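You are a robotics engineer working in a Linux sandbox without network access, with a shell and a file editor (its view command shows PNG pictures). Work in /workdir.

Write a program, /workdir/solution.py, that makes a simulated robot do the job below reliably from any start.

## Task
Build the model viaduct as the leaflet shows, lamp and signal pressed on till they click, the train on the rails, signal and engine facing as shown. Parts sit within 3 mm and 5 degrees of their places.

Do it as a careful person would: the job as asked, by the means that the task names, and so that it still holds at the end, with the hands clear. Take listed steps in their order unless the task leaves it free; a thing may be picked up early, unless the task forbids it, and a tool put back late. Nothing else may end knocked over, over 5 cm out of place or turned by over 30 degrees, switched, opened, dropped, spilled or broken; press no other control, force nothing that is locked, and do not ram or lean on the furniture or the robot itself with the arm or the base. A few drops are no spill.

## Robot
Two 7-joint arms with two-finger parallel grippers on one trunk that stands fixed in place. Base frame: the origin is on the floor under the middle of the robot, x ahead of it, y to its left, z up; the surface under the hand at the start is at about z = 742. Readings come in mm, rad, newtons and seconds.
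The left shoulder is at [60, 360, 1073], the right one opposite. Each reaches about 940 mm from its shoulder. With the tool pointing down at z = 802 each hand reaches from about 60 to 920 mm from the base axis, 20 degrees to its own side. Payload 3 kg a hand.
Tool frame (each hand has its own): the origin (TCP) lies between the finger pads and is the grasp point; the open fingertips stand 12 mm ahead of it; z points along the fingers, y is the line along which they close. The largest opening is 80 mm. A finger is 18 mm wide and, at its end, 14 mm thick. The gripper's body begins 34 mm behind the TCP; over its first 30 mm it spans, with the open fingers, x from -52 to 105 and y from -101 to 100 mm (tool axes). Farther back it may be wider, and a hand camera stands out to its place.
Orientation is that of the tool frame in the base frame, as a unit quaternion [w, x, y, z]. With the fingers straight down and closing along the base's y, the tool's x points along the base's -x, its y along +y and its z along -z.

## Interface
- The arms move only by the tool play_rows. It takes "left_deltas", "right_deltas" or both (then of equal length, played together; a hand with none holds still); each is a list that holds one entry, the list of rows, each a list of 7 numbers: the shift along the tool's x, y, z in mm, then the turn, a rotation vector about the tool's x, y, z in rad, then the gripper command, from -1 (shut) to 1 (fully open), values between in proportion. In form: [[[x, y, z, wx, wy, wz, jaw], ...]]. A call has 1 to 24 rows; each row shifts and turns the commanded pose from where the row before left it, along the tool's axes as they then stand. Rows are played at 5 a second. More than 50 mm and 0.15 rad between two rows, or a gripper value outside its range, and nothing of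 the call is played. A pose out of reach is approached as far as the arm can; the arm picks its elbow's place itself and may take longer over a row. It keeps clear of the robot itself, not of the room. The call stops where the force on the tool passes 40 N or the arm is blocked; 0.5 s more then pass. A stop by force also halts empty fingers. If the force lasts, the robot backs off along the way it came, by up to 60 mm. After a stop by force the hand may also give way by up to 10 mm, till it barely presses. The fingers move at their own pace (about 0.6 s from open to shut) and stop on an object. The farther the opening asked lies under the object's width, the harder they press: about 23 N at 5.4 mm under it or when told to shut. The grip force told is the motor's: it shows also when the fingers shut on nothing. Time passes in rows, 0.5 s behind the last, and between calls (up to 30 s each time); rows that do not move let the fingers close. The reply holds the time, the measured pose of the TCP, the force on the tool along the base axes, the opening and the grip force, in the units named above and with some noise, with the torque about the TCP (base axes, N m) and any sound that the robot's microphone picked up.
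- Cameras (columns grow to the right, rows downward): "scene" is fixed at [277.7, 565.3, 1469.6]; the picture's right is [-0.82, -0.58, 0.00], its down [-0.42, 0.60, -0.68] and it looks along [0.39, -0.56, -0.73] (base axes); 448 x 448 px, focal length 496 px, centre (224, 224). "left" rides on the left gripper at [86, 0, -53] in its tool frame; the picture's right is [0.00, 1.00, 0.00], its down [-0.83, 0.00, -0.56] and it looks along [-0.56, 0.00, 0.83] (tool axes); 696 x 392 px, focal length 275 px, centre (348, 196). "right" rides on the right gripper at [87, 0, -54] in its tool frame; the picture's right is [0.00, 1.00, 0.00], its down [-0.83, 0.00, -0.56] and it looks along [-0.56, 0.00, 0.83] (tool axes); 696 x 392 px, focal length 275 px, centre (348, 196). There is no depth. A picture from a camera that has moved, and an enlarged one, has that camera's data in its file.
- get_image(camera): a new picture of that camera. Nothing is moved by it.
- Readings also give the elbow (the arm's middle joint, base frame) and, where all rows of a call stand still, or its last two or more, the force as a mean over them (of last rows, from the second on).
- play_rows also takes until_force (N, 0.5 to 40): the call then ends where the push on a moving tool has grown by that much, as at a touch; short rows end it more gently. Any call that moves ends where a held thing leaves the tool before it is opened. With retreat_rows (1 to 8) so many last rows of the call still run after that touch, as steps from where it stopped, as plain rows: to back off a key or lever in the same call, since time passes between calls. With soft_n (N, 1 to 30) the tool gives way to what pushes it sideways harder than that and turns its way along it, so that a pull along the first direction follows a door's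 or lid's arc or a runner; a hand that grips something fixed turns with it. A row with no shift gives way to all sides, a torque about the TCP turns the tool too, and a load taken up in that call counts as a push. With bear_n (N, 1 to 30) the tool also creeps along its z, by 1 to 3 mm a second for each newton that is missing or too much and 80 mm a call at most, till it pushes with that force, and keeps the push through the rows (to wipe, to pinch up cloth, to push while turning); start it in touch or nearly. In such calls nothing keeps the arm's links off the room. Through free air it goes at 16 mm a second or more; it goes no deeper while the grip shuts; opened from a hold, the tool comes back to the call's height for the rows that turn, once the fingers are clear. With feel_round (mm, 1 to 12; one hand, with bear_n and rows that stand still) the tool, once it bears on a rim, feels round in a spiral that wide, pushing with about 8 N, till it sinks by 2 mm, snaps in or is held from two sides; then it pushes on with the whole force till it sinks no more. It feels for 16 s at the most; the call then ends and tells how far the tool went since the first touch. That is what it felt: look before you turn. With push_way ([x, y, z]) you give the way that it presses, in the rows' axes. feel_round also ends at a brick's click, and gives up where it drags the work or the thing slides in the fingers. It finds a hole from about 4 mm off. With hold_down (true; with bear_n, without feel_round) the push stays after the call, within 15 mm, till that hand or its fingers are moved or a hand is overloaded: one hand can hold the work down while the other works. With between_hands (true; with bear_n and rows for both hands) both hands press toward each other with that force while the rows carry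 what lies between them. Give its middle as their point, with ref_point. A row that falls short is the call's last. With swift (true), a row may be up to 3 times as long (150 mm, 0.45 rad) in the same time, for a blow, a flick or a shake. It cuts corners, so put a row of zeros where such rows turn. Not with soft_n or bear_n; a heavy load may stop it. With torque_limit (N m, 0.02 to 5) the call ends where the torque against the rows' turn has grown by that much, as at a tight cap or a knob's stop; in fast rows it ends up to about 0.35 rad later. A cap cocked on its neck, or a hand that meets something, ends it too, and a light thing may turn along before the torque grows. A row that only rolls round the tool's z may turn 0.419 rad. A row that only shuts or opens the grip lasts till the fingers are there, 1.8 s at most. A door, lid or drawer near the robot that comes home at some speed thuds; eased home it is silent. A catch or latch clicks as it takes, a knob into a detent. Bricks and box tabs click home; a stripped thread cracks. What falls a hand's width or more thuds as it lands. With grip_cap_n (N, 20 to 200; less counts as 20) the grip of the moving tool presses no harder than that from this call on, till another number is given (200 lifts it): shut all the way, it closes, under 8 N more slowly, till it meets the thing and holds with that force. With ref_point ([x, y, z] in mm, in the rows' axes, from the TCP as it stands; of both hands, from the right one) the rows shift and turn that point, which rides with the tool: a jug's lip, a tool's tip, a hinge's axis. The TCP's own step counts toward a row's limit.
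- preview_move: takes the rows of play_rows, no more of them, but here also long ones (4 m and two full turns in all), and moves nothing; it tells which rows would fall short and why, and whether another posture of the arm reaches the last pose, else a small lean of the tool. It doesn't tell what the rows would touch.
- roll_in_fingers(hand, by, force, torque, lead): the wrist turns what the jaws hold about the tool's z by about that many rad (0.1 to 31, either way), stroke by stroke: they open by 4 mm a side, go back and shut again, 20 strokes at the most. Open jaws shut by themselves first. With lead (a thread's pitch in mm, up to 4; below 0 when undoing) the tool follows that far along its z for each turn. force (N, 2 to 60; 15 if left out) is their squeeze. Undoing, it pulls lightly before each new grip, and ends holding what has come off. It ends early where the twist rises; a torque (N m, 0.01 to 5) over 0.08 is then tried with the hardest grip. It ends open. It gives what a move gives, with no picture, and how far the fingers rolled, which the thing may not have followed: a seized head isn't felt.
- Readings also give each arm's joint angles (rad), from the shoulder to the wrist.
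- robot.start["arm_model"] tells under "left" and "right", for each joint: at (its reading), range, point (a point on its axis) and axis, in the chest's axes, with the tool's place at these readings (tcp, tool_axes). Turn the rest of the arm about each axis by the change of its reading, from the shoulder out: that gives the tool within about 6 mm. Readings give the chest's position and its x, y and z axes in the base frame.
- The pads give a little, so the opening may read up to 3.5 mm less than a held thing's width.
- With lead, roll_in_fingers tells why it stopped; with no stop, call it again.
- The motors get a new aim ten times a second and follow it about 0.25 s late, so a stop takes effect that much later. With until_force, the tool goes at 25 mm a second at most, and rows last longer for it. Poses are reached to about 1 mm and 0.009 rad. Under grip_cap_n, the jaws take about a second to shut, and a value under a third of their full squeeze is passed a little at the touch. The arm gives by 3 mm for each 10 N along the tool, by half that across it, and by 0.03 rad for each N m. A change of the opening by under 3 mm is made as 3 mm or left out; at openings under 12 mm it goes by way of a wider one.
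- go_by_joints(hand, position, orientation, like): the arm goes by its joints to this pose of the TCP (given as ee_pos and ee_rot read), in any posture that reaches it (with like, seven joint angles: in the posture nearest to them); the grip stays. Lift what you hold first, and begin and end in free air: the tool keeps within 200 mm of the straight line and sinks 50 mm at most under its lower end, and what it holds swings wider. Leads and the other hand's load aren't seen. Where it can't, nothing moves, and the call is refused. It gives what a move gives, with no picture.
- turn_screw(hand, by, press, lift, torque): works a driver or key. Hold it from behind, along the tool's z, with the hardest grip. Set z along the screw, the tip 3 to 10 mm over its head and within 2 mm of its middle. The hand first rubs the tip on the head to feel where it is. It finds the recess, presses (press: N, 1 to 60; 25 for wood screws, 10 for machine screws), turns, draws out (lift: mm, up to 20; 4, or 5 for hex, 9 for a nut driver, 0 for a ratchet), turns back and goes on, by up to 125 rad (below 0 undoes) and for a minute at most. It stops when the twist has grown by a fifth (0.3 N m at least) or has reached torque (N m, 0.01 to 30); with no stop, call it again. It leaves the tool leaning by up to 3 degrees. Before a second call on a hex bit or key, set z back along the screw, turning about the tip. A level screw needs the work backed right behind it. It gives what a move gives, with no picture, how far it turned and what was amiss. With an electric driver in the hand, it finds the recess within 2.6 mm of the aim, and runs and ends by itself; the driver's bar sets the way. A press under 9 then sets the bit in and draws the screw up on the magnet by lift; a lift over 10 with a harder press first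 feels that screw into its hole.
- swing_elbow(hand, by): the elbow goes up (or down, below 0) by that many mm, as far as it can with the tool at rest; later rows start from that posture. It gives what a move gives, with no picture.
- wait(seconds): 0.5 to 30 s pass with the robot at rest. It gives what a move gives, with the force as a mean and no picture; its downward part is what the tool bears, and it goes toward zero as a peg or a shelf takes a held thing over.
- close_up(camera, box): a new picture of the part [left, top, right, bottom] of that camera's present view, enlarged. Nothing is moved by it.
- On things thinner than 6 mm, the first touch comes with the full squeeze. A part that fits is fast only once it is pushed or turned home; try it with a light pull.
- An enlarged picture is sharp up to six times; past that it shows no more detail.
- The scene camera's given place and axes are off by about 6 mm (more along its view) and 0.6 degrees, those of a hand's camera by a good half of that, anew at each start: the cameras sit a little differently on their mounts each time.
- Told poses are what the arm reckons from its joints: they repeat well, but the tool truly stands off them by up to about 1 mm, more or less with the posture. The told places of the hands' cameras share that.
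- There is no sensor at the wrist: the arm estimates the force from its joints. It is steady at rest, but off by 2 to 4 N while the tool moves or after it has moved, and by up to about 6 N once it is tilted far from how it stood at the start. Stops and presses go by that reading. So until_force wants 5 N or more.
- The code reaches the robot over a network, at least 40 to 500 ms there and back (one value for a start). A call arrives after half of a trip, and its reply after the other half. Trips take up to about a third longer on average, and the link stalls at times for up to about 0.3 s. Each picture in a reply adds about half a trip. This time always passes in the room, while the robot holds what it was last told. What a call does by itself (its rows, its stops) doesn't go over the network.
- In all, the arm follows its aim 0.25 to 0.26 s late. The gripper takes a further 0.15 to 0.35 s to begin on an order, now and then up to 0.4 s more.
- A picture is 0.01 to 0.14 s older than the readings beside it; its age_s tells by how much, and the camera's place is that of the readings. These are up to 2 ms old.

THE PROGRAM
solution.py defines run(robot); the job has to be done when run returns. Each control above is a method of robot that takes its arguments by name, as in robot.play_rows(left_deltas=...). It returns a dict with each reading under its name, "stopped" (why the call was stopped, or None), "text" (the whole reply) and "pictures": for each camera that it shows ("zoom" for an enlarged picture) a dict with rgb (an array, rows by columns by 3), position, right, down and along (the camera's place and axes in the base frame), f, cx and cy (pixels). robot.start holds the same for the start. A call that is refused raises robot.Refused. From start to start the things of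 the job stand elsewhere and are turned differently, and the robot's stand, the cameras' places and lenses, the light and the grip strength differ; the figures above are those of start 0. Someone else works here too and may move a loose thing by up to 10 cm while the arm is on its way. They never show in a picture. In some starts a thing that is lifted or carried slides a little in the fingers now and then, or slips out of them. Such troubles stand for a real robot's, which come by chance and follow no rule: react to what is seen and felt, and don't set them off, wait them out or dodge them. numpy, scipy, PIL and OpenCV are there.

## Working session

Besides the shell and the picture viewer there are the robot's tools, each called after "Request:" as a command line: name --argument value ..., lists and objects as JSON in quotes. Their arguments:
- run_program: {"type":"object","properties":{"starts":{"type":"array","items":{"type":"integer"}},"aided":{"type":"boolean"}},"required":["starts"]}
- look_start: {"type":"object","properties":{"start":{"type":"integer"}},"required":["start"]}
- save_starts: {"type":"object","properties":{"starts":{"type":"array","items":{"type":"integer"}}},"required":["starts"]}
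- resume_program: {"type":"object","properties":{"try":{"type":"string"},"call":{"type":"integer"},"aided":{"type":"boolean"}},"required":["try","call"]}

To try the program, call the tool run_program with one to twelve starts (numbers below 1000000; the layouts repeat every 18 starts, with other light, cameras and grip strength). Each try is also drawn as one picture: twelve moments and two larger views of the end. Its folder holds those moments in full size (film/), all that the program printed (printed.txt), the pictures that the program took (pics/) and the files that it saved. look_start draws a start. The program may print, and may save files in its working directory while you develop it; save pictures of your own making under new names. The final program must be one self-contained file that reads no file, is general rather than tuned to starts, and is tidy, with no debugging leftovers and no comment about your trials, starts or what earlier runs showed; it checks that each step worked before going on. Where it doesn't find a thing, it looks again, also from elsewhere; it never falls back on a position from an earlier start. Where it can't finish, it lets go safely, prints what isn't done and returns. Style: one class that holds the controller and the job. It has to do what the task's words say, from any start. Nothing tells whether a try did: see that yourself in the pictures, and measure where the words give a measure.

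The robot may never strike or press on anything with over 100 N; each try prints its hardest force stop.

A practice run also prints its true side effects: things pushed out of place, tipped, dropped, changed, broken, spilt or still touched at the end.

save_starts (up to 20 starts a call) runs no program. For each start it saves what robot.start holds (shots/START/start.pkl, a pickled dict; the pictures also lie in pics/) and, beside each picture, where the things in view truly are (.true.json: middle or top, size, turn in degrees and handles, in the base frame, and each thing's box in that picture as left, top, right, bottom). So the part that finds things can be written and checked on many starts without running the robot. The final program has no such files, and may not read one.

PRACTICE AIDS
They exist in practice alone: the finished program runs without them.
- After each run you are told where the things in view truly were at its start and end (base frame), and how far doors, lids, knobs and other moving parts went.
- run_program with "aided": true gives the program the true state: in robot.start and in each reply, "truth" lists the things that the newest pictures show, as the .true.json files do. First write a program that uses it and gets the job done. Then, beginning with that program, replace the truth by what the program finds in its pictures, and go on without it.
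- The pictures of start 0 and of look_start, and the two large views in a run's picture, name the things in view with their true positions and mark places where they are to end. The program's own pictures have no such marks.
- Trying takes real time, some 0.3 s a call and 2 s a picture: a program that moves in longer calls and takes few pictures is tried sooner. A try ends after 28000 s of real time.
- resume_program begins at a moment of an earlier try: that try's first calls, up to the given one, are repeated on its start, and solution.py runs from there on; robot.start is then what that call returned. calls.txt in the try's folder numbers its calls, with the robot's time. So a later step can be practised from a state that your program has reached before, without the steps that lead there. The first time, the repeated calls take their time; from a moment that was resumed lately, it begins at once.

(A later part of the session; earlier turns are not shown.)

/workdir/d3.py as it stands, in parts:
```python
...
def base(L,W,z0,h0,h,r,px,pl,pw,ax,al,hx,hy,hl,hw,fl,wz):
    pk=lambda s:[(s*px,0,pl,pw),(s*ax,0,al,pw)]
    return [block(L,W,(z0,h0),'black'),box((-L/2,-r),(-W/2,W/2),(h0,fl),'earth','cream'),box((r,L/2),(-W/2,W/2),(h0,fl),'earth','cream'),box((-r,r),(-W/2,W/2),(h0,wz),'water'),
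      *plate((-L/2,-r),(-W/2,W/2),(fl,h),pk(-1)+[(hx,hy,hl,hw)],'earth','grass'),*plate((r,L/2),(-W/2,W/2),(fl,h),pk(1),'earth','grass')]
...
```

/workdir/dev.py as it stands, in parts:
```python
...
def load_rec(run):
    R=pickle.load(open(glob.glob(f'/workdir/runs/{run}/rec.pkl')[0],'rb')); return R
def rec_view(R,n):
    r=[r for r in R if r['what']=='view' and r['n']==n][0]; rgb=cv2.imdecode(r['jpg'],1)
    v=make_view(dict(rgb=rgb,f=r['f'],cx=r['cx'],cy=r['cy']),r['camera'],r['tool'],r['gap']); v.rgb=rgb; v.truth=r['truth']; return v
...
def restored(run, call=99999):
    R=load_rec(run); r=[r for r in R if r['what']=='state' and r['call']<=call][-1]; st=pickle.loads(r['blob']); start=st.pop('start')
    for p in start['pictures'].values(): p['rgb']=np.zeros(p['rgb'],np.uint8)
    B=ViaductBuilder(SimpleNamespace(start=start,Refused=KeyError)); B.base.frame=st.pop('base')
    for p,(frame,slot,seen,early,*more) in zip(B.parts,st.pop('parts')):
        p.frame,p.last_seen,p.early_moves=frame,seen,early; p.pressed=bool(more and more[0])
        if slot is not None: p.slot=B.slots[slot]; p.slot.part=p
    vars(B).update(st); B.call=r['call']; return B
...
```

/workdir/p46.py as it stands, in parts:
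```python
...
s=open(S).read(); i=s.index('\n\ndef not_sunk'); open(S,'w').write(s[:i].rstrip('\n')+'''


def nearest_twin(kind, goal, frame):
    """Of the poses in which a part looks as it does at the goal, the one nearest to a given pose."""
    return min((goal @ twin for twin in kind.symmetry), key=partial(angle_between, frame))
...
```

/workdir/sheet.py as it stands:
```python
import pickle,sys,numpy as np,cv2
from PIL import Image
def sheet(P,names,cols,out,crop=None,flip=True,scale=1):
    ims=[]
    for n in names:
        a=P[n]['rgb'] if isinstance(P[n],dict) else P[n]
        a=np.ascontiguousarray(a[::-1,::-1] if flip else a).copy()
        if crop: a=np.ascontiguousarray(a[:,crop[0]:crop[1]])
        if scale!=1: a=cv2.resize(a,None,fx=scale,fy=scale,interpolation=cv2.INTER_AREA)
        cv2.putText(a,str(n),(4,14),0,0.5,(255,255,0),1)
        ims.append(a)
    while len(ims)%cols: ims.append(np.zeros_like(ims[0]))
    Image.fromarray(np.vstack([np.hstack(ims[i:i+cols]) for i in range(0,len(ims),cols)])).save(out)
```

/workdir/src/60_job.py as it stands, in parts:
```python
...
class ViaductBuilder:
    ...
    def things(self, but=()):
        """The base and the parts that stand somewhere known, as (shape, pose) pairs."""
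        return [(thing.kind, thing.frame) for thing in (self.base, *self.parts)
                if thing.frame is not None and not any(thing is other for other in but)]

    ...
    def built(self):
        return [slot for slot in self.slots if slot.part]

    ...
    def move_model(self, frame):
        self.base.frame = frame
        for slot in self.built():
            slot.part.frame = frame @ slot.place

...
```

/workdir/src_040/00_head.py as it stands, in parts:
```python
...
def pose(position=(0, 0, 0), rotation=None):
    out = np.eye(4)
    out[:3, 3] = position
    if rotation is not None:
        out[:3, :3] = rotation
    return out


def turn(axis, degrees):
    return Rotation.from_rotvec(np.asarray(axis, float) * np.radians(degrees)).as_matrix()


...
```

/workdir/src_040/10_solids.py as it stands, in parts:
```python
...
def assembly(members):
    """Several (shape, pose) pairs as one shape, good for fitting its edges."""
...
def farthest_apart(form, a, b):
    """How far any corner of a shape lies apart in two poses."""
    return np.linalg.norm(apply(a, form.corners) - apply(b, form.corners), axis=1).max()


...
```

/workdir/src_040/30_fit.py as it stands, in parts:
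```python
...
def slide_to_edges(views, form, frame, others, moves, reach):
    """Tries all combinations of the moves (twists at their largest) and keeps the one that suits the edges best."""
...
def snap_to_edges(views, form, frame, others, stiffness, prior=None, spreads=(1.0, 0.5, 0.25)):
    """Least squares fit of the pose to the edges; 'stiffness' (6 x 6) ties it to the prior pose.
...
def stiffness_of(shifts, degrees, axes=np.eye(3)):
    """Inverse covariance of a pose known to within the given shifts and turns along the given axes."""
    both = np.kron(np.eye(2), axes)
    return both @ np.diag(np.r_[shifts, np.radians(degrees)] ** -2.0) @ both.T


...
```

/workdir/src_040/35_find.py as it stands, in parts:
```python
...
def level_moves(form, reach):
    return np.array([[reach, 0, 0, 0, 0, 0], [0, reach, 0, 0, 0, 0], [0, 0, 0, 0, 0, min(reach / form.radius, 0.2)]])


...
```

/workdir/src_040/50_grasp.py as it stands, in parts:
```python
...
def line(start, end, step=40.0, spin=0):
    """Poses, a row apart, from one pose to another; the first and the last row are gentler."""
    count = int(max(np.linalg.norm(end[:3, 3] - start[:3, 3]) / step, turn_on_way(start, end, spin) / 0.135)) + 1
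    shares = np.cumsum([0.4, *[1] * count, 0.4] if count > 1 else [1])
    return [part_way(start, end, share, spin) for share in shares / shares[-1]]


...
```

```bash
cd /workdir; cat src/50_grasp.py; cat dev.py; cat ed.py; cat build.py
```

```text
# ---------------------------------------------------------------- grasps and ways

# Per kind, best first: the axis along which the jaws close, the middle of the gripped faces, the width there,
# how far the fingertips reach past that middle, and how far toward the camera a long part is taken off its middle.
GRIPS = {
    'abutment': [(X, (5.45, 0, 76), 13, 9, 0), (Y, (5.45, 0, 76), 35.9, 9, 0), (Y, (-1, 0, 54.5), 44, 8, 0),
                 (X, (-1, 0, 54.5), 30, 8, 0), (Y, (0, 0, 30), 35.8, 8, 0), (X, (0, 0, 30), 23.8, 8, 0)],
    'pier': [(Y, (0, 0, 54.5), 44, 9, 0), (X, (0, 0, 54.5), 28, 9, 0),
             (Y, (0, 0, 30), 35.8, 7, 0), (X, (0, 0, 30), 19.8, 9, 0)],
    'hut': [(X, (0, 0, 17), 30, 8, 0), (Y, (0, 0, 17), 20.5, 8, 0)],
    'arch': [(Y, (0, 0, 34), 36, 10, 0), (X, (0, 0, 27), 69, 8, 0),
             (Y, (0, 0, 27), 36, 9, 24), (Y, (0, 0, 27), 36, 9, -24)],
    'deck': [(Y, (0, 0, 10), 58.2, 7, 18), (Y, (0, 0, 10), 58.2, 7, 0), (Y, (0, 0, 10), 58.2, 7, 34)],
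    'track': [(Y, (0, 0, 7), 24.2, 2.2, 30), (Y, (0, 0, 7), 24.2, 2.2, 45), (Y, (0, 0, 7), 24.2, 2.2, 15)],
    'parapet': [(Y, (0, 0, 15.5), 8.2, 2, 10), (Y, (0, 0, 15.5), 8.2, 2, 24), (Y, (0, 0, 15.5), 8.2, 2, 0)],
    'wagon': [(Y, (0, 0, 19), 23.9, 6, 0), (X, (0, 0, 18), 44.4, 6, 0)],
    'engine': [(Y, (-3, 0, 20), 24.2, 7, 0), (X, (0, 0, 20), 53.5, 7, 0)],
}
POST_WIDTH = 4.6
MOST_ROLL = 0.55
RELIEF_CORNER = np.array([-100, -900])


def make_grasp(frame, width, cost, from_top=False):
    """A grasp: the tool's pose in the part's frame, the width held, the opening to come and go with, and a cost.

    'taking' is the tool's pose before the fingers shut; it differs where they are to turn the part as they do.
    """
    return SimpleNamespace(frame=frame, taking=frame, width=width, opening=min(80, max(17, round(width + 9))),
                           cost=cost, from_top=from_top)


def grasp_from(axis, angle, middle, width, depth, ahead=0, cost=0.0):
    """The grasp that closes along an axis and comes from an angle about it off the part's top."""
    approach = turn(axis, angle) @ -Z
    rotation = np.column_stack([np.cross(axis, approach), axis, approach])
    cosine = max(abs(approach[2]), np.hypot(*approach[:2]))
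    tips = (middle + ahead * np.sign(rotation[0, 0]) * X
            + approach * (depth - 9 * np.sqrt(max(0, 1 - cosine ** 2))) / cosine)
    return make_grasp(pose(tips - 12 * approach, rotation), width, cost, approach[2] < -0.85)


def grasps_of(kind, frame):
    """The usual grasps of a part, which now has the given pose, in which the hand touches it with the pads alone."""
    grasps = [grasp_from(side * axis, side * angle, middle, width, depth, ahead, 0.4 * rank)
              for rank, (axis, middle, width, depth, ahead) in enumerate(GRIPS.get(kind.name, ()))
              for side in (1, -1) for angle in range(0, 360, 15)]
    if kind.name in POSTS:
        grasps += [grasp_from(turn(Z, heading) @ Y, angle, 27 * Z, POST_WIDTH, 10.2)
                   for heading in range(0, 360, 45) for angle in (0, -15, 15, -30, 30)]
        if frame[2, 2] < 0.7:
            grasps += grasps_of_lying_post(frame[2, :3])
    return [grasp for grasp in grasps if gap_between(HAND_BODY, grasp.frame, kind.skin, 4) > 3
            and gap_between(fingers(round(grasp.width) + 3), grasp.frame, kind.skin, 1) > 0.05]


def grasps_of_lying_post(up):
    """By the shaft, by the foot, and askew by the shaft so that the post swings round between the pads."""
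    grasps = []
    for axis, side in product(unit(np.cross(Z, up)) * [[1], [-1]], (1, -1)):
        grasps += [grasp_from(axis, side * angle, 6 * Z, 15, 4) for angle in (45, 60, 75, 90)]
        for angle, z in product((*range(54, 67, 3), 75, 90), (26, 30, 34)):
            grasps.append(grasp_from(axis, side * angle, z * Z, POST_WIDTH, 3.6))
            grasps[-1].opening += 22 * (angle < 70)
        for angle, skew in product((60, 70, 80), (-60, -45, -30, 30, 45, 60)):
            grasp = grasp_from(axis, side * angle, 29 * Z, POST_WIDTH, 3.6, cost=9 + abs(skew) / 12)
            grasp.taking = twisted(grasp.frame, np.r_[0, 0, 0, np.radians(skew) * up], 29 * Z)
            grasp.opening = round(24 + 0.6 * abs(skew))
            grasps.append(grasp)
    return grasps


def pinches_of(kind):
    """Makeshift grasps: between any two opposite faces, from all round, anywhere along the part, deep and shallow."""
    grasps, fine = [], face_samples(kind.solids, kind.planes, 2.0)
    for axis, angle in product((X, Y, Z), range(0, 360, 5)):
        approach = turn(axis, angle) @ np.roll(axis, 1)
        rotation = np.column_stack([np.cross(axis, approach), axis, approach])
        skin, faces, facing = kind.skin @ rotation, fine.points @ rotation, fine.normals @ axis
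        for lever in (0, -4, 4, -8, 8, -13, 13, -20, 20, -30, 30, -42, 42, -54, 54):
            x = kind.centre @ rotation[:, 0] + lever
            strip, near = skin[np.abs(skin[:, 0] - x) < 10], np.abs(faces[:, 0] - x) < 8.5
            flanks = [faces[near & (sign * facing > 0.95)] for sign in (-1, 1)]
            for tips in strip[:, 2].min() + np.array([5, 9, 14, 20, 28]) if len(strip) else ():
                sides = np.sort(strip[strip[:, 2] < tips + 0.5, 1])[[0, -1]]
                touched = [flank[(np.abs(flank[:, 1] - y) < 1) & (np.abs(flank[:, 2] - tips + 10) < 9.5)]
                           for flank, y in zip(flanks, sides)]
                area, width = 4 * min(map(len, touched)), sides[1] - sides[0]
                if area > 20 and width < 72 and np.linalg.norm((touched[0].mean(0) - touched[1].mean(0))[::2]) < 4:
                    frame = pose(rotation @ (x, sides.mean(), tips - 12), rotation)
                    reach = np.linalg.norm((touched[0].mean(0) - kind.centre @ rotation)[::2])
                    grasps += [make_grasp(tool, width, 1.5 + reach / 25 + 120 / area)
                               for tool in (frame, frame * (-1, -1, 1, 1))]
    return grasps


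def ways_to_lie(kind):
    """The poses, about the origin, in which a part can safely be left on the table."""
    return [rest @ twin for rest in kind.rests for twin in kind.symmetry[:1 if abs(rest[2, 2]) > 0.9 else None]
            if (kind.corners @ rest[2, :3]).max() + rest[2, 3] < 100]


def best_for_each_move(kind, grasps, costs):
    """The best few grasps for each move between places, given by their rows of costs, and the part's ways to lie."""
    lying = [posture_costs(kind, shifted(rest, TABLE_Z * Z), grasps) for rest in ways_to_lie(kind)]
    own = np.array([grasp.cost for grasp in grasps])
    totals = (a + b + own for a, b in combinations([*costs, *lying], 2))
    return [grasps[i] for i in sorted({i for total in totals for i in np.argsort(total)[:4] if np.isfinite(total[i])})]


def way_off(tool):
    """The direction nearest to straight up in which the open fingers slide off a part."""
    return unit(Z - tool[:3, 1] * tool[2, 1])


def crowding(tool, opening, cloud):
    """What it costs that the hand comes near the cloud on its way down to a pose; infinite if it may touch."""
    cost = 0.0
    for form, least, ample, rises in ((HAND_BODY, 3, 15, (0, 30)), (fingers(opening), 0.3, 5, (0, 12, 28))):
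        gap = ample
        for rise in rises:
            gap = gap_between(form, shifted(tool, rise * way_off(tool)), cloud, gap)
            if gap < least:
                return np.inf
        cost += 4 * (1 - gap / ample) ** 2
    return cost


def catches_neighbour(tool, grasp, cloud):
    """Whether the shut fingers graze something, on their way down, that the open ones would pass at a distance."""
    shut, wide = (min(gap_between(fingers(round(gap)), shifted(tool, rise * Z), cloud, 4) for rise in (0, 12))
                  for gap in (grasp.width, grasp.opening))
    return shut < min(2.5, wide - 1)


def share_hidden(tree, lens, points):
    """The share of the points that a cloud, given as a search tree, hides from a lens."""
    rays = lens + np.linspace(0, 0.8, 28)[:, None, None] * (points - lens)
    return np.isfinite(tree.query(rays, distance_upper_bound=2.8)[0]).any(0).mean()


def tools_for(frame, grasps):
    return frame @ np.array([grasp.frame for grasp in grasps]).reshape(-1, 4, 4)


def posture_costs(kind, frame, grasps):
    """What it costs, per grasp, that the hand leans and comes near the table; infinite where that goes too far."""
    tools = tools_for(frame, grasps)
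    lean = np.degrees(np.arccos((-tools[:, 2, 2]).clip(-1, 1)))
    sunk = min(0, height_over_table(kind, frame))
    headroom = height_over_table(HAND_BODY, tools) - sunk
    fair = (lean < 68) & (np.abs(tools[:, 2, 1]) < MOST_ROLL) & (headroom > 3.5)
    for i in np.flatnonzero(fair):
        fair[i] = height_over_table(fingers(grasps[i].opening), tools[i]) - sunk > 0.3
    return np.where(fair, (lean / 25) ** 2 + 4 * (1 - headroom / 15).clip(0) ** 2, np.inf)


def reach_costs(arm, tools):
    """What it costs that the arm nears its limits or twists its forearm, at and above tool poses; may be infinite."""
    angles, room, joints = solve_arm(arm, np.concatenate([tools, tools + 50 * np.outer([0, 0, 1, 0], [0, 0, 0, 1])]))
    room = np.where(joints[:, 5, 0] > 270, room, -1).reshape(2, -1).min(0)
    twist = np.abs(angles[:, 4]).reshape(2, -1).max(0)
    return np.where(room > 0.06, 3 * (1 - room / 0.35).clip(0) ** 2 + 12 * (twist - 1.1).clip(0) ** 2, np.inf)


def grasp_costs(arms, kind, frame, grasps, cloud, seating=False):
    """The cost, per hand and grasp, of taking or leaving a part at a pose; infinite where that can't be done.

    For seating a part the shut fingers also have to keep clear, and the camera has to see it from just above.
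    """
    tools = tools_for(frame, grasps)
    costs = np.tile(posture_costs(kind, frame, grasps), (len(arms), 1))
    fair = np.isfinite(costs[0])
    if not fair.any():
        return costs
    costs[:, fair] += [reach_costs(arm, tools[fair]) for arm in arms]
    cloud = cloud[np.linalg.norm(cloud - frame[:3, 3], axis=1) < 330 + kind.radius]
    tree = cKDTree(cloud) if seating else None
    skin = apply(shifted(frame, 12 * Z), kind.faces.points[::len(kind.faces.points) // 24])
    with_part = np.vstack([cloud, apply(frame, kind.skin)])
    for i in np.flatnonzero(np.isfinite(costs).any(0)):
        costs[:, i] += crowding(tools[i], grasps[i].opening, with_part)
        if seating and np.isfinite(costs[:, i]).any():
            unseen = share_hidden(tree, apply(tools[i], LENS) + 12 * Z, skin)
            costs[:, i] += np.inf if catches_neighbour(tools[i], grasps[i], cloud) else 12 * unseen ** 2
    return costs


def seating_cost(kind, grasp):
    """What it costs to seat a part with a grasp: train and posts are best held with the jaws across the viaduct."""
    across = grasp.frame[1, 1] ** 2
    if kind.name in POSTS:
        return 7 * (1 - across) if grasp.from_top else np.inf
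    return np.inf if kind.name in TRAIN and across < 0.9 else 0


def stages_at(spot, kind, frame, cloud):
    """The poses in which a part, which now has the given pose, could be left at a spot."""
    if kind.name in POSTS:
        as_it_lies = shifted(frame, -np.r_[apply(frame, kind.centre)[:2], TABLE_Z + height_over_table(kind, frame)])
        rests = [kind.rests[0], as_it_lies] if frame[2, 2] < 0.7 else kind.rests[:1]
    else:
        rests = ways_to_lie(kind)
    stages = [pose(spot, turn(Z, heading)) @ rest for rest in rests for heading in range(0, 360, 30)]
    return [stage for stage in stages
            if gap_between(kind, stage, cloud, 20) >= 20 and apply(stage, kind.corners)[:, 0].min() > 330]


def part_way(start, end, share, spin=0):
    """The pose at a share of the straight way between two, with so many more full rolls of the tool on all of it."""
    rotation = Rotation.from_rotvec(share * rotation_between(start, end)).as_matrix()
    return pose(start[:3, 3] + share * (end[:3, 3] - start[:3, 3]),
                rotation @ start[:3, :3] @ turn(Z, share * 360 * spin))


def turn_on_way(start, end, spin):
    rotation = rotation_between(start, end)
    roll = 2 * np.pi * spin * unit(start[:3, 2] + end[:3, 2])
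    return np.linalg.norm(rotation + roll) + 2 * abs(spin) * np.linalg.norm(np.cross(rotation, start[:3, 2]))


def line(start, end, step=40.0, spin=0):
    """Poses, a row apart, from one pose to another; the first and the last row are gentler."""
    count = int(max(np.linalg.norm(end[:3, 3] - start[:3, 3]) / step, turn_on_way(start, end, spin) / 0.135)) + 1
    shares = np.cumsum([0.4, *[1] * count, 0.4] if count > 1 else [1])
    return [part_way(start, end, share, spin) for share in shares / shares[-1]]


def followable(arm, poses):
    """Whether the arm can go through the poses without meeting a joint's limit."""
    angles, room, _ = solve_arm(arm, poses)
    return room.min() > 0.02 and np.abs(np.diff(angles[:, 6])).max(initial=0) < 1


def keeps_clear(carried, tools, cloud, margin, height=0):
    """Whether the (shape, pose in the tool) pairs keep a margin from the cloud and a height over the table."""
    return all(height_over_table(form, tool @ place) > max(margin, height)
               and gap_between(form, tool @ place, cloud, margin) >= margin
               for tool in tools for form, place in carried)


def at_height(frame, z):
    return shifted(frame, (z - frame[2, 3]) * Z)


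def way_over(arm, start, end, carried, cloud, floor, step):
    """Poses that lead up, across and down, as low as what is carried keeps clear; across above 'floor' if possible."""
    levels = range(int(min(start[2, 3], end[2, 3])), 1130, 15)
    for (margin, height), z in product(((18, floor), (18, 0), (6, 0)), levels):
        first, last = (at_height(frame, max(z, frame[2, 3])) for frame in (start, end))
        for spin in (0, 1, -1) if keeps_clear(carried, (first, last), cloud, margin, height) else ():
            across = line(first, last, 20, spin)
            if followable(arm, [start, first, *across, end]):
                if keeps_clear(carried, across, cloud, margin, height):
                    legs = [(start, first, 0), (first, last, spin), (last, end, 0)]
                    return [tool for a, b, rolls in legs if not np.allclose(a, b) for tool in line(a, b, step, rolls)]
                break
    return None


def relief_of(cloud):
    """The height of whatever stands within about 10 mm of each 5 mm cell, the cells counted from RELIEF_CORNER."""
    relief = np.full((280, 360), TABLE_Z)
    cells = np.rint((cloud[:, :2] - RELIEF_CORNER) / 5).astype(int).clip(0, (279, 359))
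    np.maximum.at(relief, tuple(cells.T), cloud[:, 2])
    return ndimage.maximum_filter(relief, 5)


def touching_heights(relief, skin, spots):
    """The height of the tool, over each of the spots, at which points that lie about it as given touch the relief."""
    cells, which = np.unique(np.rint(skin[:, :2] / 5).astype(int) @ (relief.shape[1], 1), return_inverse=True)
    lowest = np.full(len(cells), np.inf)
    np.minimum.at(lowest, which, skin[:, 2])
    under = np.rint((spots - RELIEF_CORNER) / 5).astype(int) @ (relief.shape[1], 1)
    return (relief.take(under[..., None] + cells, mode='clip') - lowest).max(-1)


def best_bends(arm, start, end, spin, skin, relief, mat):
    """Two spots, between which the tool turns, for a way that passes over little and keeps off the table's edges."""
    ends = np.array([start[:2, 3], end[:2, 3]])
    low, high = ends.min(0) - 200, ends.max(0) + 200
    grid = np.stack(np.meshgrid(*map(np.arange, low, high, (10, 10)), indexing='ij'), -1)
    angle = turn_on_way(start, end, spin)
    lifts = np.array([touching_heights(relief, skin @ part_way(start, end, share, spin)[:3, :3].T, grid)
                      for share in np.linspace(0, 1, 2 + int(angle / 0.3))])
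    edge = (grid[..., 1] - mat[3] + 130).clip(0) + (np.maximum(mat[0] - 130, 390) - grid[..., 0]).clip(0)
    risks = lifts - lifts.min((1, 2), keepdims=True) + 20 + edge / 2

    def leg(a, b, turned):
        total = 0
        for share, stage in zip(np.linspace(0, 1, 30), np.linspace(*turned, 30)):
            i, j = np.moveaxis(((a + share * (b - a) - low) / 10 + 0.5).astype(int), -1, 0)
            total = total + risks[round(stage * (len(risks) - 1)), i, j]
        return total * np.maximum(np.linalg.norm(b - a, axis=-1), 130 * angle * np.ptp(turned))

    def within_reach(frame):
        spots = np.vstack([ends, grid[1:-1:3, 1:-1:3].reshape(-1, 2)])
        tools = np.array([pose((*spot, frame[2, 3]), frame[:3, :3]) for spot in spots])
        return spots[np.isfinite(reach_costs(arm, tools)) | (spots == frame[:2, 3]).all(1)]

    first, last = within_reach(start), within_reach(end)
    total = leg(ends[0], first, (0, 0))[:, None] + leg(first[:, None], last, (0, 1)) + leg(last, ends[1], (1, 1))
    i, j = np.unravel_index(total.argmin(), total.shape)
    return first[i], last[j]


def low_way(arm, start, end, skin, cloud, mat, room):
    """Poses that carry points of the tool round things rather than over them, 'room' mm above what lies beneath."""
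    wrist = {spin: solve_arm(arm, [start, *line(start, end, 40, spin)])[0][:, 6] for spin in (0, 1, -1)}
    spin = next((spin for spin, angles in wrist.items() if np.abs(np.diff(angles)).max() < 1), 0)
    relief = relief_of(cloud)
    bends = [pose((*spot, 0), frame[:3, :3])
             for spot, frame in zip(best_bends(arm, start, end, spin, skin, relief, mat), (start, end))]
    stops = [at_height(start, 0), *bends, at_height(end, 0)]
    way = stops[:1] + [tool for a, b, rolls in zip(stops, stops[1:], (0, spin, 0))
                       if not np.allclose(a, b) for tool in line(a, b, 20, rolls)]
    needs = room + np.array([touching_heights(relief, skin @ tool[:3, :3].T, tool[:2, 3]) for tool in way])
    needs = ndimage.maximum_filter1d(needs, 3)
    needs[[0, -1]] = np.maximum(needs[[0, -1]], (start[2, 3], end[2, 3]))
    rows = np.arange(len(way))
    way = [at_height(tool, z) for tool, z in zip(way, (needs - 22 * np.abs(rows[:, None] - rows)).max(1))]
    return [*line(start, way[0], 22), *way[1:], *line(way[-1], end, 22)]


def hands_apart(a, b, margin):
    """Whether the hands keep a margin from each other in two grasps of one part, and on their ways to and from them."""
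    gaps = (gap_between(form, near.frame @ pose(-back * Z), apply(far.frame, hand_skin(far.opening)), margin)
            for back in (0, 30) for near, far in ((a, b), (b, a)) for form in (HAND_BODY, fingers(near.opening)))
    return all(gap >= margin for gap in gaps)


def varied(grasps, costs):
    """The cheapest grasp, as (cost, grasp), of each place along the part, lean along it, and side of the camera."""
    best = {}
    for i in np.argsort(-costs):
        frame = grasps[i].frame
        if np.isfinite(costs[i]):
            best[round(frame[0, 3] / 10), round(4 * frame[0, 2]), frame[0, 0] > 0] = costs[i], grasps[i]
    return list(best.values())


def meeting_pose(arms, kind, grasps, cloud):
    """A pose of a part before the robot in which the left and the right hand can hold it with the given grasps."""
    wrists = [-grasp.frame[:3, 2] for grasp in grasps]
    half = np.degrees(np.arccos(np.clip(wrists[0] @ wrists[1], -1, 1))) / 2
    if not 3 < half < 87:
        return None
    rotation = Rotation.align_vectors([turn(X, -half) @ Z, turn(X, half) @ Z], wrists)[0].as_matrix()
    middle = (grasps[0].frame[:3, 3] + grasps[1].frame[:3, 3]) / 2
    frames = np.array([pose((x, 0, TABLE_Z + height), turn(Y, -tilt) @ rotation) @ pose(-middle)
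                       for height in range(60, 300, 40) for x in (460, 520, 580) for tilt in (0, 25, 50)])
    costs = frames[:, 2, 3] / 40 + sum(reach_costs(arm, frames @ grasp.frame @ pose(-back * Z))
                                       for arm, grasp in zip(arms, grasps) for back in (0, 60))
    hands = [(form, grasp.frame) for grasp in grasps for form in (HAND_BODY, fingers(grasp.opening))]
    fair = (frames[i] for i in np.argsort(costs) if np.isfinite(costs[i]))
    return next((frame for frame in fair if keeps_clear([(kind, pose()), *hands], [frame], cloud, 20)), None)


def looking_at(point, heading, slant, distance, mount):
    """The tool pose whose camera looks at a point along a heading, 'slant' degrees off straight down."""
    axes = turn(Z, heading) @ turn(Y, -slant) @ np.column_stack([Y, X, -Z])
    return pose(point - distance * axes[:, 2], axes) @ inverse(mount)
import pickle,sys,json,time,glob,os
for f in sorted(glob.glob('/workdir/'+os.environ.get('SRC','src')+'/*.py')): exec(compile(open(f).read(),f,'exec'))
from PIL import Image
from sheet import sheet
np.set_printoptions(legacy='1.25',suppress=True,precision=2,linewidth=170)
def mkview(p,fix=np.eye(4)):
    R=np.array([p['right'],p['down'],p['along']]).T; U,_,V=np.linalg.svd(R)
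    return SimpleNamespace(camera=pose(p['position'],U@V)@fix,f=p['f'],centre=np.array([p['cx'],p['cy']])-.5,rgb=p['rgb'],
        image=p["rgb"],blockers=[])
def overlay(v,form,T,others=(),img=None,col=(0,255,255)):
    img=v.rgb.copy() if img is None else img
    t=trace_edges(v,form,T,list(others),1,0.3)
    if t is None: return img
    P=apply(T,form.edges.points[t.index]);H=form.edges.half[t.index]@T[:3,:3].T*0.6
    for a,b in zip(project(v,P-H)[0],project(v,P+H)[0]):
        cv2.line(img,tuple(np.rint(a*16).astype(int)),tuple(np.rint(b*16).astype(int)),col,1,cv2.LINE_AA,4)
    return img
NAMES={'scenic river base':'base','tall brick abutment':'abutment','brick pier':'pier','long brick parapet':'parapet','brick arch':'arch','viaduct deck':'deck','railway track':'track','model steam engine':'engine','model coal wagon':'wagon','model lineside hut':'hut','model lamp post':'lamp','model railway signal':'signal'}
def things_of(tr): return tr['things'] if isinstance(tr,dict) else tr
MOUNT=pose((86,0,-53),np.array([[0,1,0],[-.8273,0,-.5617],[-.5617,0,.8273]]).T)
def realview(p,M=np.eye(4),gap=80):
    cam=told_camera(p); v=make_view(p,cam@M,cam@inverse(MOUNT),gap); v.rgb=p['rgb']; return v
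def note(*a,**k): pass
note_state=note_play=note_view=note_fit=note_world=note_plan=note
def load_rec(run):
    R=pickle.load(open(glob.glob(f'/workdir/runs/{run}/rec.pkl')[0],'rb')); return R
def rec_view(R,n):
    r=[r for r in R if r['what']=='view' and r['n']==n][0]; rgb=cv2.imdecode(r['jpg'],1)
    v=make_view(dict(rgb=rgb,f=r['f'],cx=r['cx'],cy=r['cy']),r['camera'],r['tool'],r['gap']); v.rgb=rgb; v.truth=r['truth']; return v
def yawof(T): return np.degrees(np.arctan2(T[1,0],T[0,0]))
def restored(run, call=99999):
    R=load_rec(run); r=[r for r in R if r['what']=='state' and r['call']<=call][-1]; st=pickle.loads(r['blob']); start=st.pop('start')
    for p in start['pictures'].values(): p['rgb']=np.zeros(p['rgb'],np.uint8)
    B=ViaductBuilder(SimpleNamespace(start=start,Refused=KeyError)); B.base.frame=st.pop('base')
    for p,(frame,slot,seen,early,*more) in zip(B.parts,st.pop('parts')):
        p.frame,p.last_seen,p.early_moves=frame,seen,early; p.pressed=bool(more and more[0])
        if slot is not None: p.slot=B.slots[slot]; p.slot.part=p
    vars(B).update(st); B.call=r['call']; return B
def fs(x): return f'<{x[0,3]:.1f},{x[1,3]:.1f},{x[2,3]:.1f} yaw{yawof(x):.1f} tilt{np.degrees(np.arccos(np.clip(x[2,2],-1,1))):.1f}>'
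def why(B,part,n=5,maxlean=70):
    kind=part.kind; gs=grasps_of(kind,part.frame); out=[]
    clouds={'fix':B.fixtures,'own':apply(part.frame,kind.skin)}
    for i,(k,T) in enumerate(B.things([part])):
        if np.linalg.norm(T[:3,3]-part.frame[:3,3])<300: clouds[k.name+str(i)]=apply(T,k.skin)
    for g in gs:
        t=part.frame@g.frame; lean=np.degrees(np.arccos(-t[2,2]))
        if lean>maxlean or abs(t[2,1])>.2: continue
        room=[solve_arm(a,[t])[1][0] for a in B.arms.values()]
        res={n:hand_gaps(t,g.opening,c) for n,c in clouds.items()}
        out.append((min(min(r[0],r[1]-2.7) for r in res.values()),f"w{g.width} lean{lean:.0f} yaw{yawof(t):.0f} room{np.array(room)} low{height_over_table(fingers(g.opening),t):.1f} "+str({n:np.array(r) for n,r in res.items() if r[0]<.5 or r[1]<3})))
    print(kind.name,fs(part.frame),len(gs),B.mat)
    for o in sorted(out,key=lambda o:-o[0])[:n]: print('   ',o[1])
def topview(B,name='v/top.png',extra=()):
    s=1.3; img=np.full((int(760*s),int(1000*s),3),235,np.uint8)
    px=lambda P:np.rint(np.c_[(500-P[:,1])*s,(1050-P[:,0])*s]).astype(np.int32)
    n,r,f,l=B.mat; cv2.fillConvexPoly(img,px(np.array([[n,r],[f,r],[f,l],[n,l]])),(170,170,170))
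    for p in px(B.fixtures[::3]): cv2.circle(img,tuple(p),1,(0,0,255),-1)
    for k,T in [*B.things(),*extra]:
        for so in k.solids: cv2.polylines(img,[cv2.convexHull(px(apply(T,so.points)))],True,(0,0,0),1)
        cv2.putText(img,getattr(k,'name','')[:4],tuple(px(T[None,:3,3])[0]+8),0,.4,(200,0,0),1)
    Image.fromarray(img).save(name)
RUNOF={**{s:f'015_start{s}' for s in (2,3,4,5)},**{s:f'017_start{s}' for s in (0,1,7,8,10,13)},**{s:f'018_start{s}' for s in (6,9,11,12,14,15,16,17)}}
def surveyed(s):
    R=load_rec(RUNOF[s]); return restored(RUNOF[s],[r for r in R if r['what']=='state'][0]['call'])
def world(s):
    B=surveyed(s); *fr,B.fixtures,B.mat=pickle.load(open(f'/workdir/v/world{s}.pkl','rb'))
    for p,f in zip(B.parts,fr): p.frame=f
    return B
import re
def sub(f,a,b,n=1):
    s=open(f).read(); assert s.count(a)>=1,(f,a); s=s.replace(a,b) if n==0 else s.replace(a,b,n); open(f,'w').write(s)
def redef(f,name,new):
    """replace a top-level function or a method by name"""
    s=open(f).read(); m=re.search(r'^( *)def '+name+r'\(',s,re.M); assert m,name; ind=m.group(1)
    e=re.compile(r'\n\n+(?= {0,%d}[^ \n])'%len(ind)).search(s,m.end()); end=e.start() if e else len(s)
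    open(f,'w').write(s[:m.start()]+new.strip('\n')+(s[end:] if e else '\n'))
H,S,K,T,F,A,G,J=('src/'+n+'.py' for n in ('00_head','10_solids','20_kit','30_fit','35_find','40_arm','50_grasp','60_job'))
import glob,sys,re
parts=[open(f).read().rstrip('\n') for f in sorted(glob.glob('/workdir/src/*.py'))]
s='\n\n\n'.join(parts)+'\n'
if 'final' in sys.argv: s=''.join(l for l in s.splitlines(True) if not l.rstrip().endswith('#D'))
else: s+='\n\n'+open('/workdir/debug.py').read()
if 'resume' in sys.argv:
    import pickle,zlib,base64
    R=pickle.load(open(glob.glob(f'/workdir/runs/{sys.argv[2]}/rec.pkl')[0],'rb')); r=[r for r in R if r['what']=='state' and r['call']<=int(sys.argv[3])][-1]
    s=s.replace('_STATE = None',f"_STATE = ({r['call']}, {base64.b64encode(zlib.compress(r['blob']))!r})"); print('resume at call',r['call'])
if 'survey' in sys.argv: s+='\nViaductBuilder.build = lambda self: note_state(self)\n'
if 'inject' in sys.argv: s+='''
_seat = ViaductBuilder.seat
def _off(self, hand, slot, target, height):
    o = {9: (2.3, 0), 10: (-3.8, 0), 11: (2.3, 0)}.get(slot.number, (0, 0))
    note('INJECT', slot.kind.name, o)
    return _seat(self, hand, slot, shifted(target, self.base.frame[:3, :2] @ o), height)
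ViaductBuilder.seat = _off
'''
compile(s,'solution.py','exec'); open('/workdir/solution.py','w').write(s); print(len(s.splitlines()),'lines')
```

```bash
cd /workdir; cat debug.py; cat lg.sh chk.sh; ls runs | tail -30; cat src/30_fit.py
```

```text
# ---- dev only
import pickle, time, traceback, resource
_SELF = [None]
_LOG = open('log.txt', 'w', buffering=1); _REC = []; _T0 = time.time(); _N = [0, 0]
np.set_printoptions(legacy='1.25', suppress=True, precision=1, linewidth=200)
def _f(x):
    if isinstance(x, np.ndarray) and x.shape == (4, 4):
        return f'<{x[0,3]:.1f},{x[1,3]:.1f},{x[2,3]:.1f} yaw{np.degrees(np.arctan2(x[1,0],x[0,0])):.1f} tilt{np.degrees(np.arccos(np.clip(x[2,2],-1,1))):.1f}>'
    if isinstance(x, (float, np.floating)): return f'{x:.2f}'
    return str(x)
def note(*a): print(f'[{time.time()-_T0:.0f}s c{_N[1]}]', *map(_f, a), file=_LOG)
def note_play(self, hand, rows, options):
    r = self.reading; t = self.tool(hand); extra = [l for l in r['text'].split('\n') if l.strip() and 'joints allow' not in l and not l.startswith(('left_', 'right_', 'time', 'chest', 'truth')) and 'stops so far' not in l]
    note(' play', hand[0], len(rows), options or '', f"t={r['time']:.0f}", t[:3, 3], 'err', t[:3, 3] - self.aim[hand][:3, 3], angle_between(t, self.aim[hand]), 'F', r[hand + '_force'], 'gap', self.gap(hand), 'el', int(r[hand + '_elbow'][2]), (r['stopped'] or '')[:70], ' | '.join(l for l in extra if l not in (r['stopped'] or ''))[:300])
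def note_view(self, hand, view, picture, gap):
    view.number = _N[0]; _N[0] += 1; _SELF[0] = self
    _REC.append(dict(what='view', n=view.number, call=_N[1], hand=hand, jpg=cv2.imencode('.png', picture['rgb'])[1], f=view.f, cx=picture['cx'], cy=picture['cy'], camera=view.camera, raw=np.allclose(self.mount_error[hand], np.eye(4)), tool=view.tool, gap=gap, truth=_TRUTH[0]))
def note_fit(what, view, form, frame, sure, prior):
    name = getattr(form, 'name', 'asm'); d = apply(frame, form.centre) - apply(prior, form.centre)
    note(what, f'v{view.number}', name, float(sure), frame, 'd', d, np.degrees(rotation_between(prior, frame)))
    _REC.append(dict(what=what, n=view.number, name=name, members=[(m.name, p) for m, p in form.members], frame=frame, prior=prior, sure=sure, blockers=[(b.name, p) for b, p in view.blockers[1:]]))
def note_world(self):
    note('world', self.mat, [p.kind.name for p in self.parts if p.frame is None])
    _REC.append(dict(what='world', mat=self.mat, fixtures=self.fixtures, base=self.base.frame, parts=[(p.kind.name, p.frame) for p in self.parts]))
def note_plan(p):
    t = p.part.frame @ p.grasp.frame; e = p.end @ p.grasp.frame
    lean = lambda t: round(float(np.degrees(np.arccos(np.clip(-t[2, 2], -1, 1)))))
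    note('PLAN', p.part.kind.name, p.hand, 'cost', p.cost, 'w', p.grasp.width, 'lean', lean(t), lean(e), 'from', p.part.frame, 'to', 'slot' if p.twin is not None else p.end)
def note_state(self):
    start = {k: v for k, v in self.robot.start.items() if k not in ('pictures', 'truth')}
    start['pictures'] = {c: {**p, 'rgb': p['rgb'].shape} for c, p in self.robot.start['pictures'].items()}
    st = {k: getattr(self, k) for k in ('aim', 'opening', 'grey', 'mount', 'mount_error', 'parked', 'mat', 'fixtures')}
    st.update(start=start, base=self.base.frame, parts=[(p.frame, p.slot and p.slot.number, p.last_seen, p.early_moves, p.pressed) for p in self.parts], reading={k: v for k, v in self.reading.items() if k not in ('pictures', 'truth')})
    _REC.append(dict(what='state', call=_N[1], blob=pickle.dumps(st))); note('state', resource.getrusage(resource.RUSAGE_SELF).ru_maxrss // 1024)
def _restore(robot):
    import base64, zlib
    st = pickle.loads(zlib.decompress(base64.b64decode(_STATE[1]))); _N[1] = _STATE[0]
    robot.start = st.pop('start')
    for p in robot.start['pictures'].values(): p['rgb'] = np.zeros(p['rgb'], np.uint8)
    self = ViaductBuilder(robot); self.base.frame = st.pop('base')
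    for p, (frame, slot, seen, early, *more) in zip(self.parts, st.pop('parts')):
        p.frame, p.last_seen, p.early_moves = frame, seen, early; p.pressed = bool(more and more[0])
        if slot is not None: p.slot = self.slots[slot]; p.slot.part = p
    vars(self).update(st); self.survey = lambda: None
    self.run()
_STATE = None
_TRUTH = [None]
class _Robot:
    def __init__(s, r): s._r = r; s.start = r.start; s.Refused = r.Refused
    def __getattr__(s, name):
        def call(**k):
            _N[1] += 1; out = getattr(s._r, name)(**k); _TRUTH[0] = out.get('truth'); return out
        return call
_run = run
def run(robot):
    try: (_restore if _STATE else _run)(_Robot(robot))
    except Exception:
        note(traceback.format_exc()); print('CRASH', traceback.format_exc()[-300:])
    finally:
        for r in _REC:
            if r.get('raw'): r['camera'] = r['camera'] @ _SELF[0].mount_error[r['hand']]
        note('rss', resource.getrusage(resource.RUSAGE_SELF).ru_maxrss // 1024, 'cpu', time.process_time())
        pickle.dump(_REC, open('rec.pkl', 'wb'))
#!/bin/bash
# lg.sh run [from-call] [to-call]
awk -v a=${2:-0} -v b=${3:-99999} '{ if (match($0,/ c[0-9]+\]/)) c=substr($0,RSTART+2,RLENGTH-3)+0; if (c>=a && c<=b) print }' /workdir/runs/$1/log.txt | grep -v '^    ' | sed -E "s/\{'until_force': ([0-9.]+)\}/UF\1/; s/stopped in row ([0-9]+) \((left|right) hand\)/STOP\1/; s/: the force on the tool changed.*as[a-z ]*//; s/^\[[0-9]+s /[/; s/ +/ /g" | cut -c1-${W:-200}
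#!/bin/bash
for r in runs/$1_*; do b=$(basename $r); echo -n "$b: "; W=200 ./lg.sh $b | awk '/PLAN/{k=$3} /landed/{if (k!=o) printf "| %s ", substr(k,1,3); o=k; printf "%.1f ", $3} /pressed/{printf "(%s) ", $3}'; echo; W=150 ./lg.sh $b | grep -E 'MISHAP|leant|Error|passed|closely'; done
035_start68
036_start67
037_start64
037_start67
037_start69
037_start70
037_start71
037_start72
037_start73
038_start74
038_start75
038_start76
038_start77
038_start78
038_start79
038_start80
039_start80
039_start81
039_start82
039_start83
039_start84
039_start85
039_start86
040_start87
040_start88
040_start89
040_start90
040_start91
040_start92
040_start93
# ---------------------------------------------------------------- fitting a shape to pictures

def project(view, points):
    """Pixel (array) coordinates of the points, and their depth."""
    local = (points - view.camera[:3, 3]) @ view.camera[:3, :3]
    depth = np.maximum(local[..., 2], 1e-3)
    return local[..., :2] / depth[..., None] * view.f + view.centre, depth


def in_picture(view, pixels, margin=0):
    size = np.array(view.image.shape[1::-1]) - 1
    return ((pixels > margin) & (pixels < size - margin)).all(-1)


def log_light(rgb):
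    return np.log(rgb.astype(np.float32) + 25)


def lookup(image, pixels):
    grid = pixels.reshape(len(pixels), -1, 2).astype(np.float32)
    values = cv2.remap(image, grid, None, cv2.INTER_LINEAR, borderMode=cv2.BORDER_REPLICATE)
    return values.reshape(pixels.shape[:-1] + image.shape[2:])


def unblocked(view, points, bodies):
    """Which points the view sees past the given (shape, pose) pairs and past the hand's own parts."""
    eye = view.camera[:3, 3]
    free = np.ones(len(points), bool)
    rays = unit(points - eye)
    for form, frame in [*bodies, *view.blockers]:
        middle = apply(frame, form.centre) - eye
        near = free & (np.linalg.norm(np.cross(rays, middle), axis=1) < form.radius)
        if near.any():
            back = inverse(frame)
            free[near] = ~hidden(form.planes, apply(back, points[near]), apply(back, eye))
    return free


def trace_edges(view, form, frame, others, reach, width):
    """Looks across each visible edge piece, 'reach' mm to both sides, for colour steps 'width' mm wide.

    Gives per piece its step strength at evenly spaced offsets, and how a move of the shape shifts it.
    """
    edges = form.edges
    points = apply(frame, edges.points)
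    half = edges.half @ frame[:3, :3].T
    ray = unit(points - view.camera[:3, 3])
    facing = np.einsum('nkj,nj->nk', edges.normals, ray @ frame[:3, :3]) < 0
    weight = np.where(facing.all(1), edges.crisp, facing.any(1))
    across = np.cross(half, ray)
    weight = weight * np.minimum(np.linalg.norm(across, axis=1), 2.0)
    pixels, depth = project(view, points)
    keep = np.flatnonzero((weight > 0.1) & in_picture(view, pixels, 4) & (depth > 20))
    keep = keep[unblocked(view, points[keep], [*((member, frame @ place) for member, place in form.members), *others])]
    if len(keep) == 0:
        return None
    points, half, across, pixels = points[keep], half[keep], unit(across[keep]), pixels[keep]
    pixel_size = np.median(depth[keep]) / view.f
    step = max(0.7 * pixel_size, width / 3)
    wide = max(2, round(width / step))
    count = max(4, round(reach / step))
    offsets = np.arange(-count - wide, count + wide + 1) * step
    along = (project(view, points + half)[0] - pixels)[:, None, None]
    sideways = (project(view, points + across)[0] - pixels)[:, None, None]
    grid = pixels[:, None, None] + offsets[:, None, None] * sideways + np.linspace(-1, 1, 7)[:, None] * along
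    profile = log_light(lookup(view.image, grid)).mean(2)
    kernel = np.sin(np.linspace(-np.pi, np.pi, 2 * wide + 3))[1:-1]
    change = ndimage.correlate1d(profile, kernel / kernel.clip(0).sum(), axis=1)[:, wide:-wide]
    brighter = change.mean(2, keepdims=True)
    strength = np.sqrt(brighter[..., 0] ** 2 + 3 * ((change - brighter) ** 2).sum(2))
    lever = points - apply(frame, form.centre)
    return SimpleNamespace(strength=strength, offsets=offsets[wide:-wide], step=step, weight=weight[keep],
                           jacobian=np.hstack([across, np.cross(lever, across)]), index=keep, pixels=pixels)


def trace_all(views, form, frame, others, reach, width):
    traces = [trace_edges(view, form, frame, others, reach, width) for view in views]
    return [trace for trace in traces if trace is not None]


def nearest_steps(trace, expected, spread):
    """Per edge piece the offset of the best colour step near the expected one, and how far to trust it."""
    s = trace.strength
    peak = (s[:, 1:-1] >= s[:, :-2]) & (s[:, 1:-1] > s[:, 2:])
    bend = np.minimum(s[:, :-2] - 2 * s[:, 1:-1] + s[:, 2:], -1e-6)
    where = trace.offsets[1:-1] + trace.step * (0.5 * (s[:, :-2] - s[:, 2:]) / bend).clip(-0.5, 0.5)
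    clear = s[:, 1:-1] ** 2 / (s[:, 1:-1] ** 2 + 0.07 ** 2)
    nearness = 1 / (1 + ((where - expected[:, None]) / spread) ** 2) ** 2
    best = (peak * clear * nearness * s[:, 1:-1] ** 0.3).argmax(1)
    rows = np.arange(len(s))
    return where[rows, best], (peak * clear * nearness)[rows, best]


def slide_to_edges(views, form, frame, others, moves, reach):
    """Tries all combinations of the moves (twists at their largest) and keeps the one that suits the edges best."""
    traces = trace_all(views, form, frame, others, 1.6 * reach, max(0.6, reach / 5))
    if not traces:
        return frame
    twists = np.array(list(product(np.linspace(-1, 1, 15), repeat=len(moves)))) @ moves
    score = 0
    for trace in traces:
        clear = trace.strength / (trace.strength + 0.12)
        clear -= clear.mean(1, keepdims=True)
        column = np.rint((twists @ trace.jacobian.T - trace.offsets[0]) / trace.step).astype(int)
        score = score + clear[np.arange(len(clear)), column.clip(0, clear.shape[1] - 1)] @ trace.weight
    return twisted(frame, twists[np.argmax(score)], apply(frame, form.centre))


def share_found(form, traces, found):
    """The share of the edges that were found; those of each direction count, so that a few long lines won't do."""
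    weight = np.concatenate([trace.weight for trace in traces])
    direction = np.abs(form.edges.half[np.concatenate([trace.index for trace in traces])]).argmax(1)
    amount = np.bincount(direction, weight)
    share = (np.bincount(direction, weight * found) + 2 * np.average(found, weights=weight)) / (amount + 2)
    return np.exp(np.average(np.log(share + 0.01), weights=amount ** 0.35))


def snap_to_edges(views, form, frame, others, stiffness, prior=None, spreads=(1.0, 0.5, 0.25)):
    """Least squares fit of the pose to the edges; 'stiffness' (6 x 6) ties it to the prior pose.

    Gives the pose, the share of the edges that were found, and the information matrix of the fit.
    """
    prior = frame if prior is None else prior
    support, information = 0.0, np.zeros((6, 6))
    for spread in spreads:
        traces = trace_all(views, form, frame, others, 3 * spread, 0.6 * spread)
        if not traces:
            break
        centre = apply(frame, form.centre)
        drift = np.r_[centre - apply(prior, form.centre), rotation_between(prior, frame)]
        twist = np.zeros(6)
        for _ in range(5):
            information, pull, found = np.zeros((6, 6)), np.zeros(6), []
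            for trace in traces:
                noise = max(spread, 1.2 * trace.step)
                where, trust = nearest_steps(trace, trace.jacobian @ twist, noise)
                weighted = trace.jacobian.T * (trust * trace.weight) / (4 * noise ** 2)
                information += weighted @ trace.jacobian
                pull += weighted @ where
                found.append(np.minimum(1, 2.5 * trust))
            twist = np.linalg.solve(information + stiffness, pull - stiffness @ drift)
        frame = twisted(frame, twist, centre)
        support = share_found(form, traces, np.concatenate(found))
    return frame, support, information


def stiffness_of(shifts, degrees, axes=np.eye(3)):
    """Inverse covariance of a pose known to within the given shifts and turns along the given axes."""
    both = np.kron(np.eye(2), axes)
    return both @ np.diag(np.r_[shifts, np.radians(degrees)] ** -2.0) @ both.T


def sureness_of(support, colour, showing=1.0):
    """How sure a fit is, 0 to 1, from the share of its edges that were found, its colours, and how much of it shows."""
    return support ** 2 * colour ** 0.5 * min(1.0, 0.4 + showing)


def fit_in_hand(view, kind, frame, others, reach):
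    """Fits a part that may have slid or swung between the pads by 'reach' mm; gives its pose and how sure that is."""
    axes = view.tool[:3, :3]
    if reach:
        swing = min(reach / kind.radius, 0.3) * axes[:, 1]
        lever = apply(frame, kind.centre) - view.tool[:3, 3]
        moves = np.array([np.r_[reach * axes[:, 0], 0, 0, 0], np.r_[reach * axes[:, 2], 0, 0, 0],
                          np.r_[np.cross(swing, lever), swing]])
        frame = slide_to_edges([view], kind, frame, others, moves, reach)
    stiffness = stiffness_of((3, 1, 3) if reach else (1.5, 1, 0.4), (1, 4, 1), axes)
    if kind.name in POSTS:
        spin = np.r_[0, 0, 0, frame[:3, 2]]
        stiffness = np.linalg.inv(np.linalg.inv(stiffness) + np.radians(3) ** 2 * np.outer(spin, spin))
    frame, support, _ = snap_to_edges([view], kind, frame, others, stiffness)
    return frame, sureness_of(support, *colour_match([view], kind, frame, others))
```

```bash
cd /workdir; cat > t_model.py <<'EOF'
from dev import *
def stages(B,views,slot):
    members = [(B.base.kind, pose())]+[(o.kind, o.place) for o in B.built() if o is not slot]
    others = B.things([B.base, *(o.part for o in B.built())]); whole=assembly(members); out=[]
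    for reaches in ((4,), (12, 4), (30, 10, 4)):
        frame=B.base.frame
        for reach in reaches: frame = slide_to_edges(views, whole, frame, others, level_moves(whole, reach), reach)
        frame, support, _ = snap_to_edges(views, whole, frame, others, stiffness_of((3, 3, 1.5), (0.3, 0.3, 2)), spreads=(1.2, 0.6))
        out.append((support,frame))
    return out
for run in sys.argv[1:]:
    R=load_rec(run); V={r['n']:r for r in R if r['what']=='view'}; last=None; prev=None; line=[]
    for r in R:
        if r['what']=='site':
            call=V[r['n']]['call']; B=restored(run,call)
            if last is not None and B.call==last: B.move_model(prev)
            last=B.call; prev=r['prior']
            v=rec_view(R,r['n']); v.blockers+=[(B.kit[n],p) for n,p in r['blockers']]
            slot=next((s for s in B.slots if not s.part),B.slots[0])
            o=stages(B,[v],slot)
            d=[farthest_apart(B.base.kind,f,B.base.frame) for s,f in o]
            if o[0][0]<0.72 or max(s for s,f in o)>o[0][0]+.03 : print(run,'v',r['n'],slot.kind.name,[(round(s,2),round(x,1)) for (s,f),x in zip(o,d)])
            line.append(o[0][0])
    print(run,'n',len(line),'pct',np.percentile(line,[0,10,50,90]))
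EOF
export OMP_NUM_THREADS=1 OPENBLAS_NUM_THREADS=1; (time python t_model.py 040_start87 040_start88 > o1.txt) 2>&1 & python t_model.py 040_start89 039_start81 > o2.txt; wait; cat o1.txt o2.txt
```

```text
real	1m37.078s
user	1m34.404s
sys	0m1.548s
040_start87 v 28 abutment [(0.5, 7.8), (1.0, 21.2), (1.0, 21.2)]
040_start87 v 29 abutment [(0.66, 8.2), (1.0, 14.8), (1.0, 14.8)]
040_start87 v 30 abutment [(0.72, 0.7), (1.0, 7.8), (1.0, 7.8)]
040_start87 v 84 deck [(0.0, 0.0), (0.0, 0.0), (0.0, 0.0)]
040_start87 v 119 wagon [(0.94, 3.3), (0.94, 3.3), (0.99, 1.7)]
040_start87 n 43 pct [0.   0.88 0.96 1.  ]
040_start88 v 75 deck [(0.0, 0.0), (0.0, 0.0), (0.0, 0.0)]
040_start88 n 43 pct [0.   0.87 0.93 1.  ]
040_start89 v 67 deck [(0.0, 0.0), (0.0, 0.0), (0.0, 0.0)]
040_start89 n 45 pct [0.   0.87 0.94 1.  ]
039_start81 v 78 deck [(0.0, 0.0), (0.0, 0.0), (0.0, 0.0)]
039_start81 n 40 pct [0.   0.83 0.9  0.98]
```

```bash
cd /workdir; cat > t_model2.py <<'EOF'
from dev import *
exec(open('t_model.py').read().split('for run in')[0])
rng=np.random.default_rng(1); false=[]; true=[]
for run in sys.argv[1:]:
    R=load_rec(run); V={r['n']:r for r in R if r['what']=='view'}
    sites=[r for r in R if r['what']=='site']
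    for r in sites[:1]+sites[3:4]+sites[14:15]:
        call=V[r['n']]['call']; B=restored(run,call); T0=r['prior']
        v=rec_view(R,r['n']); v.blockers+=[(B.kit[n],p) for n,p in r['blockers']]
        slot=next((s for s in B.slots if not s.part),B.slots[0]); line=[]
        for k in range(6):
            d=rng.uniform(30,100); a=rng.uniform(0,360)
            B.move_model(pose(T0[:3,3]+d*(turn(Z,a)@X),turn(Z,rng.uniform(-10,10))@T0[:3,:3]))
            o=stages(B,[v],slot); s,f=max(((s-.05*i,f) for i,(s,f) in enumerate(o)),key=lambda x:x[0])
            ok=farthest_apart(B.base.kind,f,T0)<6; (true if ok else false).append(s); line.append(f'{d:.0f}:{s:.2f}'+'*'*ok)
        print(run,slot.kind.name,*line)
print('false',np.percentile(false,[10,50,90,100]),len(false),'true',len(true))
EOF
export OMP_NUM_THREADS=1 OPENBLAS_NUM_THREADS=1; python t_model2.py 040_start88 040_start90 040_start91 040_start92 > o1.txt & python t_model2.py 039_start82 039_start83 039_start84 039_start85 > o2.txt; wait; cat o1.txt o2.txt
```

```text
Traceback (most recent call last):
  File "/workdir/t_model2.py", line 15, in <module>
    ok=farthest_apart(B.base.kind,f,T0)<6; (true if ok else false).append(s); line.append(f'{d:.0f}:{s:.2f}'+'*'*ok)
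                                                                                                             ~~~^~~
TypeError: can't multiply sequence by non-int of type 'numpy.bool'
Traceback (most recent call last):
  File "/workdir/t_model2.py", line 15, in <module>
    ok=farthest_apart(B.base.kind,f,T0)<6; (true if ok else false).append(s); line.append(f'{d:.0f}:{s:.2f}'+'*'*ok)
                                                                                                             ~~~^~~
TypeError: can't multiply sequence by non-int of type 'numpy.bool'
```

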